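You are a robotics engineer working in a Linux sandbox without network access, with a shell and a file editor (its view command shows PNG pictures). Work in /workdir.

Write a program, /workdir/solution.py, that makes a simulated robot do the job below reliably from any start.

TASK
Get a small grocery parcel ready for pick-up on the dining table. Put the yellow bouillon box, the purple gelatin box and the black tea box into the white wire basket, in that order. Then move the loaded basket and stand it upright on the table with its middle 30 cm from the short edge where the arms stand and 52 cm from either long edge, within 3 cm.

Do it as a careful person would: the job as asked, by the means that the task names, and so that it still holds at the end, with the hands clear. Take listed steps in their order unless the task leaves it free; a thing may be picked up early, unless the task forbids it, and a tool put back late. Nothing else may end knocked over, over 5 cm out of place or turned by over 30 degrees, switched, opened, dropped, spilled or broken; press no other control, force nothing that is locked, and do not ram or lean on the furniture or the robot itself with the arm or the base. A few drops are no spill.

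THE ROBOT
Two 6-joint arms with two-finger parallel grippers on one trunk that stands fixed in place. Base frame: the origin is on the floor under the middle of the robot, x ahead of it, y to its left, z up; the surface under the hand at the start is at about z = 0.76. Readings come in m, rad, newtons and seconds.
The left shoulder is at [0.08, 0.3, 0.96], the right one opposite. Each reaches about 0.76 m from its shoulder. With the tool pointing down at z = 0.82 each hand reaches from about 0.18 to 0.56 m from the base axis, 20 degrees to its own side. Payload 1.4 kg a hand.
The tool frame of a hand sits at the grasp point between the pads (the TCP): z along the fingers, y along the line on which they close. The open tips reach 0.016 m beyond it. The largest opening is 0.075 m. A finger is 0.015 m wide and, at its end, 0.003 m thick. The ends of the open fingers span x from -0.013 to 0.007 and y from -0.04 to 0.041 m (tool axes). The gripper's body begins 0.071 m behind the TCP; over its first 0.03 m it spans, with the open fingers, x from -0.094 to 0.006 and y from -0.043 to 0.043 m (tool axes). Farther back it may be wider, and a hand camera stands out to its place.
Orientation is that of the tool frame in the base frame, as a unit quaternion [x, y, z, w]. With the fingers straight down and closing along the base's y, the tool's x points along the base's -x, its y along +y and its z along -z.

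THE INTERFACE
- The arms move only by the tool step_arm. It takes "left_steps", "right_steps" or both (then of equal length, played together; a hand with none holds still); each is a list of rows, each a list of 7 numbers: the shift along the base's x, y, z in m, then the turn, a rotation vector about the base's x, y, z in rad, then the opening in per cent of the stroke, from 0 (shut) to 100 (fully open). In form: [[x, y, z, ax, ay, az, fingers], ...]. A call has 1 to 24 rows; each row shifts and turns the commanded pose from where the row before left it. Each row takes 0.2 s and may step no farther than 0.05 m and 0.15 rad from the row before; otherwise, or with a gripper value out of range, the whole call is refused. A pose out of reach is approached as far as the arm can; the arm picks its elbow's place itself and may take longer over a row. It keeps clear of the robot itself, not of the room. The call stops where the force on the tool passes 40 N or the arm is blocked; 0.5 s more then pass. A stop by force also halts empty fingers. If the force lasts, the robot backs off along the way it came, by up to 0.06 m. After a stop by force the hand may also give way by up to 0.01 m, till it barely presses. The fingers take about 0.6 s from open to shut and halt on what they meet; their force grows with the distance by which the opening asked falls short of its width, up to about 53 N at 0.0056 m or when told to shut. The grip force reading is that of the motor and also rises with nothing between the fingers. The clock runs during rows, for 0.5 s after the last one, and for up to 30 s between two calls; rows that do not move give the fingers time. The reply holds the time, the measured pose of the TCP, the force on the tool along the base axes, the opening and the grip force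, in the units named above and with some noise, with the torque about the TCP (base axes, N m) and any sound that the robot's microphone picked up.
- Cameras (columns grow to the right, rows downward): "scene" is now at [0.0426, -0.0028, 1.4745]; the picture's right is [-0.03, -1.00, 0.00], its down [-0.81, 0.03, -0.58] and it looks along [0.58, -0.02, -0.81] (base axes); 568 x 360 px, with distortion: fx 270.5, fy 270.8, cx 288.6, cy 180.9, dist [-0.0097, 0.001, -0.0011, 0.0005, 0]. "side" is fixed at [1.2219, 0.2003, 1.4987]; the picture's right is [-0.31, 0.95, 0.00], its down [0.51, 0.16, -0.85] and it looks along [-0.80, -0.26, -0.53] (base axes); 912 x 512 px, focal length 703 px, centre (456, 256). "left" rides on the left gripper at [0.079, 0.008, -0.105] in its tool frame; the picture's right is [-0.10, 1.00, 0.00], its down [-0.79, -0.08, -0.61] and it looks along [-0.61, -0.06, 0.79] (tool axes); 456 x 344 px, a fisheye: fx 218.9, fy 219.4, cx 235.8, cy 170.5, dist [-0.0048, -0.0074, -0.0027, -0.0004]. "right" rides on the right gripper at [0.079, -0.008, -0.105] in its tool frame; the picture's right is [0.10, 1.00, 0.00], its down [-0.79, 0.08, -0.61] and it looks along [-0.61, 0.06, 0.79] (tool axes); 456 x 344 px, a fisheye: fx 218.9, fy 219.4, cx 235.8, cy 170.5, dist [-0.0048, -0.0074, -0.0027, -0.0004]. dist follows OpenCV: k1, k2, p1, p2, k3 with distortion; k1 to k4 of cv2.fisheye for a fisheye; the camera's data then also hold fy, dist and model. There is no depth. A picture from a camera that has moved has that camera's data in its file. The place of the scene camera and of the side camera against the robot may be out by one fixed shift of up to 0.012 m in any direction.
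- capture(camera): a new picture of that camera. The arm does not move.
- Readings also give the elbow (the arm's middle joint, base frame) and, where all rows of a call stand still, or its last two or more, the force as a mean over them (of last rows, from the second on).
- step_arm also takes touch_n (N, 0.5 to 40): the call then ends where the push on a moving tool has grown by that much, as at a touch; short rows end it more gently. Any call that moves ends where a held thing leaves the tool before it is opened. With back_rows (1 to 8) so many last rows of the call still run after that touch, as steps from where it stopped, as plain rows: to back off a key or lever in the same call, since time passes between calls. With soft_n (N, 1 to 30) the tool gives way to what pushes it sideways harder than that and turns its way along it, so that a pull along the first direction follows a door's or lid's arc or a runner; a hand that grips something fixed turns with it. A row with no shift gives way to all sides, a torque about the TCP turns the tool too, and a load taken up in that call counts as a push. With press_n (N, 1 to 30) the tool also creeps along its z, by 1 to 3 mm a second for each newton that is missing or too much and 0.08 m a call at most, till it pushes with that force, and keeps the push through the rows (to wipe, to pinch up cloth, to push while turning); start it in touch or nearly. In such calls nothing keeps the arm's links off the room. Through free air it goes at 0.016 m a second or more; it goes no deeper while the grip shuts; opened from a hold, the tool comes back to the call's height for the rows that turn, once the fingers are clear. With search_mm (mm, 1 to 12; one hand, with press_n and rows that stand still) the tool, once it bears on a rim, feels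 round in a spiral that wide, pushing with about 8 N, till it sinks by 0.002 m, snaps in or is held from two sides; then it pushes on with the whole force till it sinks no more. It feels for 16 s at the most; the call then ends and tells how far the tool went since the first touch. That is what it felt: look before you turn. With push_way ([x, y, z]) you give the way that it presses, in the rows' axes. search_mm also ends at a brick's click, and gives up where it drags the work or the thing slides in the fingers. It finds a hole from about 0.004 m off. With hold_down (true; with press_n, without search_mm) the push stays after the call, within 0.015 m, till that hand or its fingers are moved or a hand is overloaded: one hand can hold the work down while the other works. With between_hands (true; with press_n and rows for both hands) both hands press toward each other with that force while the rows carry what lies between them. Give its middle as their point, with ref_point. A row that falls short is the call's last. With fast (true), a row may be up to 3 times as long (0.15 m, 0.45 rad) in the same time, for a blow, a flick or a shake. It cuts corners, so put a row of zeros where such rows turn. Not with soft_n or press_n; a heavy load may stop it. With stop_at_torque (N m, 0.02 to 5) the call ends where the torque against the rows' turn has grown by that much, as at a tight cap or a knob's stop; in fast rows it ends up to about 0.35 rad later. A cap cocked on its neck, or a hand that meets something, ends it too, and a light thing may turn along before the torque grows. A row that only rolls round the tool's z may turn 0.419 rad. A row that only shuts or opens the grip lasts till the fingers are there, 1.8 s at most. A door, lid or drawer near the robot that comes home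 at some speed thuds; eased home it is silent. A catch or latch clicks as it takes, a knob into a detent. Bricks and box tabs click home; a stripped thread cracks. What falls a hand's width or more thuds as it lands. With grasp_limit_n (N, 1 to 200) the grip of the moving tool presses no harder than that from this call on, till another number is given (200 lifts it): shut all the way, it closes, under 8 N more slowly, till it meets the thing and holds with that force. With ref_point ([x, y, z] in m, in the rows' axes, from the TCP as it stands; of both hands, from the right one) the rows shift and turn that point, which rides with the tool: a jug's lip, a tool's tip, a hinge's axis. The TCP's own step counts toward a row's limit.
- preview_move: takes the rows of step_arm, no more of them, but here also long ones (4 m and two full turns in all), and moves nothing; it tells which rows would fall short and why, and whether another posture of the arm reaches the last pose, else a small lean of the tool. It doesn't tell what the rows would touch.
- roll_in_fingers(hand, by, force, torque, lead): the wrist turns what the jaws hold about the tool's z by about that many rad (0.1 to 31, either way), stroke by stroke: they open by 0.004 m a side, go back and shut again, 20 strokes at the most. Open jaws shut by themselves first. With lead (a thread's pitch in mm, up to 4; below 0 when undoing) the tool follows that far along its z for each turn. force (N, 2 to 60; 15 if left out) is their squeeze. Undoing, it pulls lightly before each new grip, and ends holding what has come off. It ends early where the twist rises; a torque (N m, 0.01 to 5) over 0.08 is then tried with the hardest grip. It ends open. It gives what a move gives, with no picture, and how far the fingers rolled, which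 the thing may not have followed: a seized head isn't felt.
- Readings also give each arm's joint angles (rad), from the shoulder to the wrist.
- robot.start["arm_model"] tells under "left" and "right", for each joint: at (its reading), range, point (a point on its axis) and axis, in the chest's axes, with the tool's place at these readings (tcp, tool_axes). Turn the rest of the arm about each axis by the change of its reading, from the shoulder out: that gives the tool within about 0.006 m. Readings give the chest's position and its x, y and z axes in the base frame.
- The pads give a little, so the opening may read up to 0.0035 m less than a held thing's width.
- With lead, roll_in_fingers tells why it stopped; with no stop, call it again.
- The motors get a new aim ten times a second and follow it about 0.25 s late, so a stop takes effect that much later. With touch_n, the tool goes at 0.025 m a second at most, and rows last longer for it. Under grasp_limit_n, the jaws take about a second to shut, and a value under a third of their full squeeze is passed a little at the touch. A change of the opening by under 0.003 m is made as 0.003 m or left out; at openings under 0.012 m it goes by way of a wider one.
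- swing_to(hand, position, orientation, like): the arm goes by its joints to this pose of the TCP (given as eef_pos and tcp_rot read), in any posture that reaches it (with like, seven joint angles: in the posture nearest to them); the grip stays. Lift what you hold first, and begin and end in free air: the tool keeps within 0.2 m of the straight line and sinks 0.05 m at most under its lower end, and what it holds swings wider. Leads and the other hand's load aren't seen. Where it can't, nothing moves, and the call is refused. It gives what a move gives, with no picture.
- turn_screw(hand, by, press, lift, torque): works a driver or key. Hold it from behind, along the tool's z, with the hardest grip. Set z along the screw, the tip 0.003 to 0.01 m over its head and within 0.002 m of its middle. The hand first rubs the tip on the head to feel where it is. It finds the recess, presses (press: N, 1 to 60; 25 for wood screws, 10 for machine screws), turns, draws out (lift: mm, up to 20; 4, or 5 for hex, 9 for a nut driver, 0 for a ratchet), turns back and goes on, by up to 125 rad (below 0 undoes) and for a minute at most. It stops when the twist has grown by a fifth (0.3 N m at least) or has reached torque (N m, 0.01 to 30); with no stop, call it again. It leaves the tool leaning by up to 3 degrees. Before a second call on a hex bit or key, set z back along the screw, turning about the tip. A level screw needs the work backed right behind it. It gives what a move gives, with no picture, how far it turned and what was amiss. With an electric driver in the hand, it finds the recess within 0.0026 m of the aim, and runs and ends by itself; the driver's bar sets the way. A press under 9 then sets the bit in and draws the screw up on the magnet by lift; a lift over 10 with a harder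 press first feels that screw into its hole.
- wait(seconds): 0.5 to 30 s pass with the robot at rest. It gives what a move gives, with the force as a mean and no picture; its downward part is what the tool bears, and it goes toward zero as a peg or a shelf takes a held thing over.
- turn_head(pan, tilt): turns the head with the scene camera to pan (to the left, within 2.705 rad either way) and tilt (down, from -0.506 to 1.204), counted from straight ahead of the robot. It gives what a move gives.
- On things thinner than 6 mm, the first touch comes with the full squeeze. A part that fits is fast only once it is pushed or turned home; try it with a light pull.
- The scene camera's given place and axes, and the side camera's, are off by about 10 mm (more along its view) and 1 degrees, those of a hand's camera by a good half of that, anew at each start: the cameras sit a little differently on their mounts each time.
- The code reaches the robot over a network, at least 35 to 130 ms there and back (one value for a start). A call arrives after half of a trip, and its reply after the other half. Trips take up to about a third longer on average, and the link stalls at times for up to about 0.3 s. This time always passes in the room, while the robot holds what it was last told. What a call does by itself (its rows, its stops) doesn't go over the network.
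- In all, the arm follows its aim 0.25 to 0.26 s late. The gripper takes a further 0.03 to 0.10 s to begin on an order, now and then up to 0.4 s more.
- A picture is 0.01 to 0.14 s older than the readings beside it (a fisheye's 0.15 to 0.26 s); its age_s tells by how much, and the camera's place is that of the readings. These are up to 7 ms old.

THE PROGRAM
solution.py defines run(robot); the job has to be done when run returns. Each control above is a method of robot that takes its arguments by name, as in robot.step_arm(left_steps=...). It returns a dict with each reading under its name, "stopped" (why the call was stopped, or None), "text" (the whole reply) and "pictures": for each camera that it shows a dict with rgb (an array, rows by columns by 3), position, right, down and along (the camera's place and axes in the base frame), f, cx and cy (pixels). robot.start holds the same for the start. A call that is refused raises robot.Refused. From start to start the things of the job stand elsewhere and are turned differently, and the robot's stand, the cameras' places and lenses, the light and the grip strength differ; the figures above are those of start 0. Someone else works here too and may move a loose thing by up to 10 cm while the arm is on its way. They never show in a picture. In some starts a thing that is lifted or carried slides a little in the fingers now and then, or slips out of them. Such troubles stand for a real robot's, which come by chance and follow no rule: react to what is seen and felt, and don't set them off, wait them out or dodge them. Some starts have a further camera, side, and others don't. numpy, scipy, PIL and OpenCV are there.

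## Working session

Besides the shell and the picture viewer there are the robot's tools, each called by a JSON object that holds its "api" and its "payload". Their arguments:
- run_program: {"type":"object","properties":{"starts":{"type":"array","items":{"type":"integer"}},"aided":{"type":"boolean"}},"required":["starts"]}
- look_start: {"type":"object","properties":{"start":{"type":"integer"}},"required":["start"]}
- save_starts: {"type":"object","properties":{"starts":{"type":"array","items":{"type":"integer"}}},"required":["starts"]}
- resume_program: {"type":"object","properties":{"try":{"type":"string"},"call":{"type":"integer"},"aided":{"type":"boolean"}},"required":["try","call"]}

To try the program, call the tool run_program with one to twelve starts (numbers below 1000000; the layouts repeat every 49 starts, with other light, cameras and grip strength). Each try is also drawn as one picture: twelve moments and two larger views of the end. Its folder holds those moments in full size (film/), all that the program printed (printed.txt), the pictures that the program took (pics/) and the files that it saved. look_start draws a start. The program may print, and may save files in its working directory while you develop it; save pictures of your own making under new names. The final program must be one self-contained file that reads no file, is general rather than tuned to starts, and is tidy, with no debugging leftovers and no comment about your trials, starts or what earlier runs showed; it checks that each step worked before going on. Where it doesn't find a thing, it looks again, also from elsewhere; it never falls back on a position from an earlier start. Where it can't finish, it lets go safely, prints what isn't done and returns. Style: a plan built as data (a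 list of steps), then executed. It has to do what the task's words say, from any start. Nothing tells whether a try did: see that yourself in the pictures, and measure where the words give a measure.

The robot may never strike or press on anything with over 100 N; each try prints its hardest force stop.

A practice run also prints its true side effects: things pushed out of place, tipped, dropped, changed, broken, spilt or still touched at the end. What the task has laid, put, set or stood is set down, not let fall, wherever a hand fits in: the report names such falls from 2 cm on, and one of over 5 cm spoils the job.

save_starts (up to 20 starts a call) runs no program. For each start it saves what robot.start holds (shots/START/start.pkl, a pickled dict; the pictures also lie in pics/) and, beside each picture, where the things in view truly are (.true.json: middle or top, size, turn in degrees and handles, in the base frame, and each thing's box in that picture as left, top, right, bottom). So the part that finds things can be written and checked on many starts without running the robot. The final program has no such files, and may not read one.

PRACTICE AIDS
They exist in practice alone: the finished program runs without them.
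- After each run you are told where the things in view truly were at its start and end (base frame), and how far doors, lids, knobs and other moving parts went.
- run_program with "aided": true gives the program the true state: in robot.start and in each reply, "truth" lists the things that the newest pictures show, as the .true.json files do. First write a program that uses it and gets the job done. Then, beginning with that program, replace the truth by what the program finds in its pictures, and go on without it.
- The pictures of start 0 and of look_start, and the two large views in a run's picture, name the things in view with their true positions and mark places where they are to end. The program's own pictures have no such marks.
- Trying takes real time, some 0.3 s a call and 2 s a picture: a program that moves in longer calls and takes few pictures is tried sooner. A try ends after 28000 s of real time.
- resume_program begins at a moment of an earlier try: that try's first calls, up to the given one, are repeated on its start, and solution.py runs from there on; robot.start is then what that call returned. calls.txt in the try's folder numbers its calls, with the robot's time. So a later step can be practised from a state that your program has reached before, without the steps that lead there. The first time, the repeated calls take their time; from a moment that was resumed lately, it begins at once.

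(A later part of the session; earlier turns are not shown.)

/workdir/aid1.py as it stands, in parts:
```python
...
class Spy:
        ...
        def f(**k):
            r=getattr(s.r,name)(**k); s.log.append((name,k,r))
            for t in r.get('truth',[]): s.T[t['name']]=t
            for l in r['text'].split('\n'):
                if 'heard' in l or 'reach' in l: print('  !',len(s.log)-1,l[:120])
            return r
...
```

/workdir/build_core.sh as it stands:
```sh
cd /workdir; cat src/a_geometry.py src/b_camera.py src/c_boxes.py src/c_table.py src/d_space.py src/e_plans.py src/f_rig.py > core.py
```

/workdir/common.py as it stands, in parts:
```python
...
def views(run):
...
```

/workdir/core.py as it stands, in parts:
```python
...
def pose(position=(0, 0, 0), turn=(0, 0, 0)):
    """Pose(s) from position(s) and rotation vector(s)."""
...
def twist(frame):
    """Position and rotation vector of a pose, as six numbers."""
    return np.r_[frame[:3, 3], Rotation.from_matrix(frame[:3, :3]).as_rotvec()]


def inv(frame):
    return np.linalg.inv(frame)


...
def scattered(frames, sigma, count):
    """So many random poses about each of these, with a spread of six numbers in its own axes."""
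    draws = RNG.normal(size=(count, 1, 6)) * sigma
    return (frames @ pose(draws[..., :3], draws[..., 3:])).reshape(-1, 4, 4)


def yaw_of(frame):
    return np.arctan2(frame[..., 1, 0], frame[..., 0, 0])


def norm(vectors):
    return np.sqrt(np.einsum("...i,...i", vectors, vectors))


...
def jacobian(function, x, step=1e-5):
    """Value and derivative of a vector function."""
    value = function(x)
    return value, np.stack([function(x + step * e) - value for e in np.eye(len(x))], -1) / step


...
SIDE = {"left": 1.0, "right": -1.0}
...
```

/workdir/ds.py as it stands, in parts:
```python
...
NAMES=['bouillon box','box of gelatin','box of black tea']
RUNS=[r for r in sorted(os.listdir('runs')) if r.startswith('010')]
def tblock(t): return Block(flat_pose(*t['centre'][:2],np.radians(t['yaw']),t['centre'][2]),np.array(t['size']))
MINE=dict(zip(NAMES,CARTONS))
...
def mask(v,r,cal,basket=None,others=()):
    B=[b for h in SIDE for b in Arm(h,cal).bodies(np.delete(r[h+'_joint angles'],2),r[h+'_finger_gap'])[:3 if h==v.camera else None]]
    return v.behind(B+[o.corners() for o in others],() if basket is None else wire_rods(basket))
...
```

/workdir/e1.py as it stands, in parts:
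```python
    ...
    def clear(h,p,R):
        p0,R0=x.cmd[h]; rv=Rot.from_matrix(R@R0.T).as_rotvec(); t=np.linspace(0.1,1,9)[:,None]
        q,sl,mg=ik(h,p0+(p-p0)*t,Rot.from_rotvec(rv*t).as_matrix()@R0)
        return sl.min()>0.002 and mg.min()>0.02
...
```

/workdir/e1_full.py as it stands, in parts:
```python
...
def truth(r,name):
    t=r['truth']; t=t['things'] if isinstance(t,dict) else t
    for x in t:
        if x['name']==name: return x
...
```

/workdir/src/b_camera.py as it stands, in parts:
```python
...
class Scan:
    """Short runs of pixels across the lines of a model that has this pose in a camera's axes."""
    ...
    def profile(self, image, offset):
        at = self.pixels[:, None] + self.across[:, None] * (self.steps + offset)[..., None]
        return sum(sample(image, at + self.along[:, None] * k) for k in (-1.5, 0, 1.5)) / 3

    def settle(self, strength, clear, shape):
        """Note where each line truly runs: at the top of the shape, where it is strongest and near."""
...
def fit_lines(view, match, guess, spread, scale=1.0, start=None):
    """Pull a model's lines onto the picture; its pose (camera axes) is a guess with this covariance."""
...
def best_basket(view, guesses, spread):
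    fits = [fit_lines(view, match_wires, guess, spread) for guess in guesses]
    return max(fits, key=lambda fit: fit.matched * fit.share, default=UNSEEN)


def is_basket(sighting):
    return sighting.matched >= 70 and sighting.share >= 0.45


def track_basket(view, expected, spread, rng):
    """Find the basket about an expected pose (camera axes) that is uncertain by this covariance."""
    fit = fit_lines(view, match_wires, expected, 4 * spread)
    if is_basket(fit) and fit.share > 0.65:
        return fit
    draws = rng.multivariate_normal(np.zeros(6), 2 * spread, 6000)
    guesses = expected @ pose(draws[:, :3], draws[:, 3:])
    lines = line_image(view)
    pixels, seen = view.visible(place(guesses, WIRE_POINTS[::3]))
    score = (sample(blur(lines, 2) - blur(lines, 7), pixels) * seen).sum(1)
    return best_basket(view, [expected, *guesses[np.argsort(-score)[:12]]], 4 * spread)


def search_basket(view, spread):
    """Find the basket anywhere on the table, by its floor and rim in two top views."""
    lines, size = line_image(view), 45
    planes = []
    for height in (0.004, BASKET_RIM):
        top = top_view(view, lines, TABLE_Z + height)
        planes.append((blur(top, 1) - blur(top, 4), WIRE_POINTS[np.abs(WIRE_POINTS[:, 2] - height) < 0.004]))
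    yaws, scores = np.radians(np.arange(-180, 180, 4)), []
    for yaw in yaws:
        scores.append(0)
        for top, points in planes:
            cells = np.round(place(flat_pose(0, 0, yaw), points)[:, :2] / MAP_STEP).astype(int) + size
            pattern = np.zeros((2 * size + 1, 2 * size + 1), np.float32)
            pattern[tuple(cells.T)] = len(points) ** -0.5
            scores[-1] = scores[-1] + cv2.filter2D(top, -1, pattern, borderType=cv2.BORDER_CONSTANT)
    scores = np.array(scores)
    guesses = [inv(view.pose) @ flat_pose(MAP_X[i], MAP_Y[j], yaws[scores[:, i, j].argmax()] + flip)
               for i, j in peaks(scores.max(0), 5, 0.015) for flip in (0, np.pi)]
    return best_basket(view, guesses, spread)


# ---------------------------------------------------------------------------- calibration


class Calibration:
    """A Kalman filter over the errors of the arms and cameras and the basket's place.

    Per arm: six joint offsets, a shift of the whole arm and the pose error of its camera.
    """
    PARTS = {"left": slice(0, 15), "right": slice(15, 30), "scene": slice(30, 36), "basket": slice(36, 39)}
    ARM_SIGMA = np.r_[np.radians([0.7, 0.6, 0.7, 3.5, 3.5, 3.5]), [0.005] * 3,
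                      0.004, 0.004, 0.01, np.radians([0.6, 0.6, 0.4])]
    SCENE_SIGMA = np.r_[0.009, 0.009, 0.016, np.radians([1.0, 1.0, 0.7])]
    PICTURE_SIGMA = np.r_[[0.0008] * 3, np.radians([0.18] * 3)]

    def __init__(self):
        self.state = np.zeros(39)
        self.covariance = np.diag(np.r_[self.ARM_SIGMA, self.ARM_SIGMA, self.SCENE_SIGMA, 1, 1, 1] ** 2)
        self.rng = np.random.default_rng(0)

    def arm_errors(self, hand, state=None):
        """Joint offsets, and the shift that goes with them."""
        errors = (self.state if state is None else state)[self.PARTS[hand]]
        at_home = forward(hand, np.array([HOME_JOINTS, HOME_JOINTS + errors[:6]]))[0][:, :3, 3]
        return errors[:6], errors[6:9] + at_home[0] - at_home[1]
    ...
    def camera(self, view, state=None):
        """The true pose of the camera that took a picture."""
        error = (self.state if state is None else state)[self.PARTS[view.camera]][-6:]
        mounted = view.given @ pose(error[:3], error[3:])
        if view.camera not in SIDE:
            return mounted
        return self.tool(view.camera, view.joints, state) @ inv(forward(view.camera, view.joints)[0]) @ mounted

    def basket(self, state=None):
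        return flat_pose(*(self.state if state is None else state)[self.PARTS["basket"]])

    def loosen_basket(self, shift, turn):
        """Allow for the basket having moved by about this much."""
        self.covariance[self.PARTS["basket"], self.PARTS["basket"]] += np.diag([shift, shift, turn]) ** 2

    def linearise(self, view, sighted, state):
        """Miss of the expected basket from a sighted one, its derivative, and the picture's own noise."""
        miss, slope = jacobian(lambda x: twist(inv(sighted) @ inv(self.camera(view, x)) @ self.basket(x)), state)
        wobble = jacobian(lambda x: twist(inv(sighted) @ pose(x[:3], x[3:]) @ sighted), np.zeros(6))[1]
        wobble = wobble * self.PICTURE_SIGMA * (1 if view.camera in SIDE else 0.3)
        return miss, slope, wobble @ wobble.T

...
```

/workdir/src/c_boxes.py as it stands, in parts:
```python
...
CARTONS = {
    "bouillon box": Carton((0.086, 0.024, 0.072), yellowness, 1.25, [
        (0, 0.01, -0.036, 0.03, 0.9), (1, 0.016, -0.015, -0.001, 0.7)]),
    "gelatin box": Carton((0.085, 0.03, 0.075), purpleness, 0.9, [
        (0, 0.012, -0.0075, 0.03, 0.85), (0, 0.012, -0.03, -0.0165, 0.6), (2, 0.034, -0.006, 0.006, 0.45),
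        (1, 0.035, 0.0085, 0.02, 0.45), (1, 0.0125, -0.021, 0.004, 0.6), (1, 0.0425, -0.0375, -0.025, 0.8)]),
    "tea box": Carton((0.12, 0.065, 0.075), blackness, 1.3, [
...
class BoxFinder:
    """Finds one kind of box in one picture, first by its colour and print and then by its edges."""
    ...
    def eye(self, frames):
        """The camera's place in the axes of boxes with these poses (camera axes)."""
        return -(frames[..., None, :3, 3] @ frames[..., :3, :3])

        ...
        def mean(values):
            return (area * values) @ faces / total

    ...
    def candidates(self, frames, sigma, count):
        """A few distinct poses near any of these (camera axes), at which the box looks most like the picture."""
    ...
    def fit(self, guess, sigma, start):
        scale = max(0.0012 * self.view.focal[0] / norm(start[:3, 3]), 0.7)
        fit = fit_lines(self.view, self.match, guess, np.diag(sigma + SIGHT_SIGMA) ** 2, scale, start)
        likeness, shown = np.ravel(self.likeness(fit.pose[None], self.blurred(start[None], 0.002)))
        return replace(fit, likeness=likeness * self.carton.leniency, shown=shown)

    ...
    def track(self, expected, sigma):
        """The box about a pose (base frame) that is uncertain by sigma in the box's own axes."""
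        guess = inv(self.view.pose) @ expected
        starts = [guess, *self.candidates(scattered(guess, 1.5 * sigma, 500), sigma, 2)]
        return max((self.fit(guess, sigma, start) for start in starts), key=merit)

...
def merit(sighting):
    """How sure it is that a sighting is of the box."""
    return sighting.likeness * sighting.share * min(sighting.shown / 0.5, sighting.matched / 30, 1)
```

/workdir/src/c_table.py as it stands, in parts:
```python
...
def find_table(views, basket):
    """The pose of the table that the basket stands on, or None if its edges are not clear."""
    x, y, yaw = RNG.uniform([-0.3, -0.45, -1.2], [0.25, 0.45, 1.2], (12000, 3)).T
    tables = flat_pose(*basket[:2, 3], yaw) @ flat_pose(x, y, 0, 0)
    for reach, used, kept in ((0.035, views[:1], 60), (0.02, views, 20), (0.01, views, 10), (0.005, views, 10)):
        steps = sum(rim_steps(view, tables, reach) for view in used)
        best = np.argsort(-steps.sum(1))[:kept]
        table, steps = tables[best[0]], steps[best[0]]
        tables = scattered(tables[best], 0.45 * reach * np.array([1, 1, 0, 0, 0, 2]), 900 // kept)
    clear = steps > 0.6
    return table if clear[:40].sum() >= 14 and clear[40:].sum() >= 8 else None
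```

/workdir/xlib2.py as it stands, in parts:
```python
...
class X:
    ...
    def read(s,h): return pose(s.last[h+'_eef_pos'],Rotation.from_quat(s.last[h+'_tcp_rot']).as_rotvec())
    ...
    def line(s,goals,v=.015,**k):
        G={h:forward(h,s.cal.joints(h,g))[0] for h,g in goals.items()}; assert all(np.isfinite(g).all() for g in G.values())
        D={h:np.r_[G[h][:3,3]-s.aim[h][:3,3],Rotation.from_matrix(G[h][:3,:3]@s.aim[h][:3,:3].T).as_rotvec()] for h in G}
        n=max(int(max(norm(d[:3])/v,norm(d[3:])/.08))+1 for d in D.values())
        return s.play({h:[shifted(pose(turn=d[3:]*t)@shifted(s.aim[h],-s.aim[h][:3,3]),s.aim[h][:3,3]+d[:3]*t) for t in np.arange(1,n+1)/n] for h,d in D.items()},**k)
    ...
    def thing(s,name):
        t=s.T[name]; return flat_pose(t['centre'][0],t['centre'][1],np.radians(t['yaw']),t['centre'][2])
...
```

```bash
cd /workdir; python3 - <<'E'
s=open('src/b_camera.py').read()
a=s.index('# ---------------------------------------------------------------------------- calibration')
cal=s[a:]; s=s[:a]
open('src/b_camera.py','w').write(s)
cal=cal[:cal.index('    def linearise(')].replace("        self.rng = np.random.default_rng(0)\n","")+'''    def move_basket(self, basket, shift, turn):
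        self.state[self.PARTS["basket"]] = basket[0, 3], basket[1, 3], yaw_of(basket)
        self.loosen_basket(shift, turn)

    def snapshot(self):
        return self.state.copy(), self.covariance.copy()

    def restore(self, snapshot):
        self.state, self.covariance = snapshot

    def linearise(self, view, thing, sighted, state):
        """Miss of a thing's expected pose from its sighted one, the derivative, and the picture's own noise."""
        miss, slope = jacobian(lambda x: twist(inv(sighted) @ inv(self.camera(view, x)) @ thing(x)), state)
        wobble = jacobian(lambda x: twist(inv(sighted) @ pose(x[:3], x[3:]) @ sighted), np.zeros(6))[1]
        wobble = wobble * self.PICTURE_SIGMA * (1 if view.camera in SIDE and thing == self.basket else 0.3)
        return miss, slope, wobble @ wobble.T

    def expect(self, view, thing):
        """A thing's pose in a camera's axes, and its covariance."""
        expected = inv(self.camera(view)) @ thing(self.state)
        _, slope, noise = self.linearise(view, thing, expected, self.state)
        return expected, slope @ self.covariance @ slope.T + noise

    def absorb(self, view, thing, sighting):
        """Update the filter with a sighting, unless it contradicts what is known."""
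        state = self.state
        for _ in range(3):
            miss, slope, noise = self.linearise(view, thing, sighting.pose, state)
            miss = miss + slope @ (self.state - state)
            total = slope @ self.covariance @ slope.T + noise + inv(sighting.information + np.eye(6))
            gain = self.covariance @ slope.T @ inv(total)
            state = self.state - gain @ miss
        if miss @ np.linalg.solve(total, miss) > 45:
            return False
        self.state, self.covariance = state, self.covariance - gain @ total @ gain.T
        return True

    def track(self, view):
        """Learn from a picture that shows the basket where it is believed to be."""
        sighting = track_basket(view, *self.expect(view, self.basket))
        return is_basket(sighting) and self.absorb(view, self.basket, sighting)

    def relocate(self, view):
        """Find the basket in a picture wherever it stands."""
        sighting, before = search_basket(view), self.snapshot()
        self.move_basket(self.camera(view) @ sighting.pose, 0.2, 1.0)
        found = is_basket(sighting) and self.absorb(view, self.basket, sighting)
        if not found:
            self.restore(before)
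        return found

    def learn_fingers(self, views):
        """Learn how a hand's camera sits from its open fingers, which stand out in the mean of its pictures."""
        view = copy.copy(views[0])
        view.gray = np.mean([each.gray for each in views], 0)
        tool = functools.partial(self.tool, view.camera, view.joints)
        sighting = fit_lines(view, match_fingers, *self.expect(view, tool))
        return sighting.share > 0.6 and self.absorb(view, tool, sighting)


'''
cal=cal.replace('''calibration


class Calibration:''','''calibration


def finger_edges():
    """Points along the outline of the open fingers (tool frame), and the way that it runs at each."""
    inner = np.array([(-0.0134, 0.0382, 0.01), (-0.0314, 0.0392, -0.01), (-0.0494, 0.0405, -0.03)])
    outer = np.c_[[0.006] * 6, [0.0574, 0.0532, 0.0489, 0.045, 0.0433, 0.0414], np.linspace(-0.04, 0.01, 6)]
    runs = [pair for line in (inner, outer, inner[::-1] * [1, -1, 1], outer[::-1] * [1, -1, 1])
            for pair in zip(line, line[1:])]
    rows = np.array([np.r_[start + share * (end - start), (end - start) / norm(end - start)]
                     for start, end in runs for share in np.linspace(0.125, 0.875, 4)])
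    return rows[:, :3], rows[:, 3:]


def match_fingers(view, tool, reach):
    """For each point on the fingers' outline, the nearest step from dark to light."""
    scan = Scan(view, tool, *finger_edges(), reach)
    step = scan.profile(view.gray, 1) - scan.profile(view.gray, -1)
    scan.seen[:] = True
    return scan.settle(step, step > 8, step)


class Calibration:''')
open('src/c_xcal.py','w').write(cal)
s=open('src/b_camera.py').read()
s=s.replace("def track_basket(view, expected, spread, rng):","def track_basket(view, expected, spread):").replace("rng.multivariate","RNG.multivariate")
s=s.replace("def search_basket(view, spread):","def search_basket(view):").replace("    return best_basket(view, guesses, spread)","    return best_basket(view, guesses, np.diag([0.03, 0.03, 0.02, 0.03, 0.03, 0.1]) ** 2)")
open('src/b_camera.py','w').write(s)
s=open('src/c_boxes.py').read()
s=s.replace('''        starts = [guess, *self.candidates(scattered(guess, 1.5 * sigma, 500), sigma, 2)]
        return max((self.fit(guess, sigma, start) for start in starts), key=merit)''','''        plain = self.fit(guess, sigma, guess)
        starts = self.candidates(scattered(guess, 1.5 * sigma, 500), sigma, 2)
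        other = max((self.fit(guess, sigma, start) for start in starts), key=merit)
        better = merit(other) > 1.25 * merit(plain) and other.matched > 0.9 * plain.matched
        return other if better else plain''')
s=s.replace("(0.086, 0.024, 0.072)","(0.085, 0.0235, 0.072)").replace("0.0085, 0.02,","0.0085, 0.021,").replace("-0.03, -0.0165","-0.0305, -0.0165")
open('src/c_boxes.py','w').write(s)
s=open('src/c_table.py').read()
s=s.replace("(12000, 3)","(5000, 3)").replace("for reach, used, kept in ((0.035, views[:1], 60), (0.02, views, 20), (0.01, views, 10), (0.005, views, 10)):","for reach, kept in ((0.04, 40), (0.02, 20), (0.01, 10), (0.005, 10)):").replace("for view in used","for view in views")
s=s.replace("clear = steps > 0.6\n    return table if clear[:40].sum() >= 14 and clear[40:].sum() >= 8 else None","clear = steps > 0.6\n    return table if clear[:40].sum() >= 24 and clear[40:].sum() >= 16 else None")
open('src/c_table.py','w').write(s)
E
sed -i 's/c_table.py/c_table.py src\/c_xcal.py/' build_core.sh; sh build_core.sh
cat > t20.py <<'E'
from ds import *; import core,sys
for run in RUNS[int(sys.argv[1])::2]:
    cal0,vs,log=views(run); cal=Calibration(); vs[0].pose=vs[0].given; ok=cal.relocate(vs[0]); out=run[9:]; V=[]
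    for h in SIDE:
        H=[mask(v,v.last,cal) for v in vs[2:16] if v.camera==h]; n=sum(cal.track(v) for v in H); a=cal.state[cal.PARTS[h]][9:].copy()
        v=copy.copy(H[0]); v.gray=np.mean([x.gray for x in H],0); f=fit_lines(v,match_fingers,*cal.expect(v,functools.partial(cal.tool,h,v.joints)))
        r=cal.learn_fingers(H); d=cal.state[cal.PARTS[h]][9:]-a; out+=f" {h[0]} {n} {f.share:.2f} {r} {(d[:3]*1000).round(1)}"; V+=H
    ys=[]
    for v0 in vs:
        h=v0.camera
        if h not in SIDE or v0.last[h+'_grip_force']<8: continue
        tool=cal.tool(h,v0.joints); v0.pose=cal.camera(v0)
        for n in NAMES:
            t=v0.truth.get(n)
            if not t or t['centre'][2]<.82 or t.get('tilt',0)>3 or norm(np.array(t['centre'])-tool[:3,3])>.06: continue
            b=tblock(t); f=BoxFinder(mask(v0,v0.last,cal),CARTONS[MINE[n]]).track(b.pose,np.array([.006,.004,.006,.02,.05,.03])); G=inv(v0.pose@f.pose)@tool; G0=inv(b.pose)@tool; sg=np.sign(G[1,1])
            ys.append(f"{h[0]}{1000*G[1,3]*sg:.1f}/{1000*(G-G0)[0,3]*sg:.0f}/{1000*(G-G0)[2,3]:.0f}")
    print(out,*ys)
E
(OMP_NUM_THREADS=1 timeout 550 python3 t20.py 0 & OMP_NUM_THREADS=1 timeout 550 python3 t20.py 1; wait) | sed 's/  */ /g'
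```

```text
0 l 7 1.00 True [-0.2 1.1 -0.6] r 5 1.00 True [-0.9 -0.8 -1.9] l0.1/-1/1 l-0.2/2/-1 r0.5/-2/5 r0.8/-7/1 r1.5/-8/2 r-0.6/-3/4 r-1.5/-3/6 r-1.7/0/6
12 l 7 1.00 True [-0.3 -0.1 1.4] r 7 1.00 True [ 1.3 -2.3 1.5] l-0.4/-6/-2 l0.9/-5/-0 r0.6/1/1 r2.7/-2/6
29 l 7 1.00 True [ 0.3 0.1 -0.2] r 7 1.00 True [ 1. -2. 1.7] l0.4/-1/4 l1.2/3/3 l1.1/1/2 r1.2/-0/-0 r-0.6/3/-1 r1.2/-4/-3 r-0.1/-4/-3
4 l 7 1.00 True [-0.1 -0.5 0.1] r 7 1.00 True [ 0.6 -1.4 0.7] l-0.1/-4/2 l0.1/-6/1 r0.5/-0/2 r-0.1/0/1 r-0.7/-4/3 r-1.3/-4/3
48 l 7 1.00 True [-0.1 -0.7 -0.1] r 6 1.00 True [ 0.1 0.2 -1.4] l-0.3/-1/3 l-1.3/-1/2 l1.2/4/3 l-0.5/-6/-4 l-0.5/-3/-1 r0.2/-6/2 r1.3/-6/-2
7 l 7 1.00 True [-0.3 -1.3 0.7] r 7 1.00 True [-0.3 -1.7 1.1] l0.6/2/9 r0.7/-1/2 r-0.4/-3/-0
1 l 6 0.98 True [ 0.1 -0.2 0.2] r 7 1.00 True [-0.2 -1.3 1. ] l0.5/-4/-0 l-0.2/-8/3 r-0.4/0/-2 r-0.2/-0/1 r0.4/-3/-4
13 l 7 1.00 True [-0.2 0.1 0.5] r 7 1.00 True [-0.5 -0.1 -0.3] l1.8/-1/14 l2.9/2/24 r-1.1/0/2 r-0.5/5/1 r-0.3/-4/-1 r0.1/-3/0
32 l 7 1.00 True [-0.1 -0.2 0.5] r 7 1.00 True [-0.4 -0.9 0.1] r1.9/-12/-4 r1.8/-3/-2 l-0.5/-5/-2 l0.1/0/2 l0.0/-4/-0
41 l 4 1.00 True [-0.9 -1.3 1.3] r 7 1.00 True [-0.6 -1.4 0.3] r2.1/-7/-6 r0.1/-4/-0 r0.1/-0/-1 r1.4/-2/-1
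6 l 7 1.00 True [-0.5 -0.8 0.4] r 7 1.00 True [-1.2 -0.8 0. ] r0.1/-3/-4 r-0.1/-5/2 r0.0/-2/1 r0.6/-2/2 r-0.0/-4/-1 r-1.0/-3/-4
9 l 7 0.98 True [ 0.3 -0.5 1. ] r 7 1.00 True [-0.9 -1.4 0.4] l2.0/3/1 l2.4/1/3 r2.0/1/1 r1.5/-1/-2 l0.7/-5/-3 l0.7/-5/-4 l1.4/-5/-2 l1.4/-2/2
```

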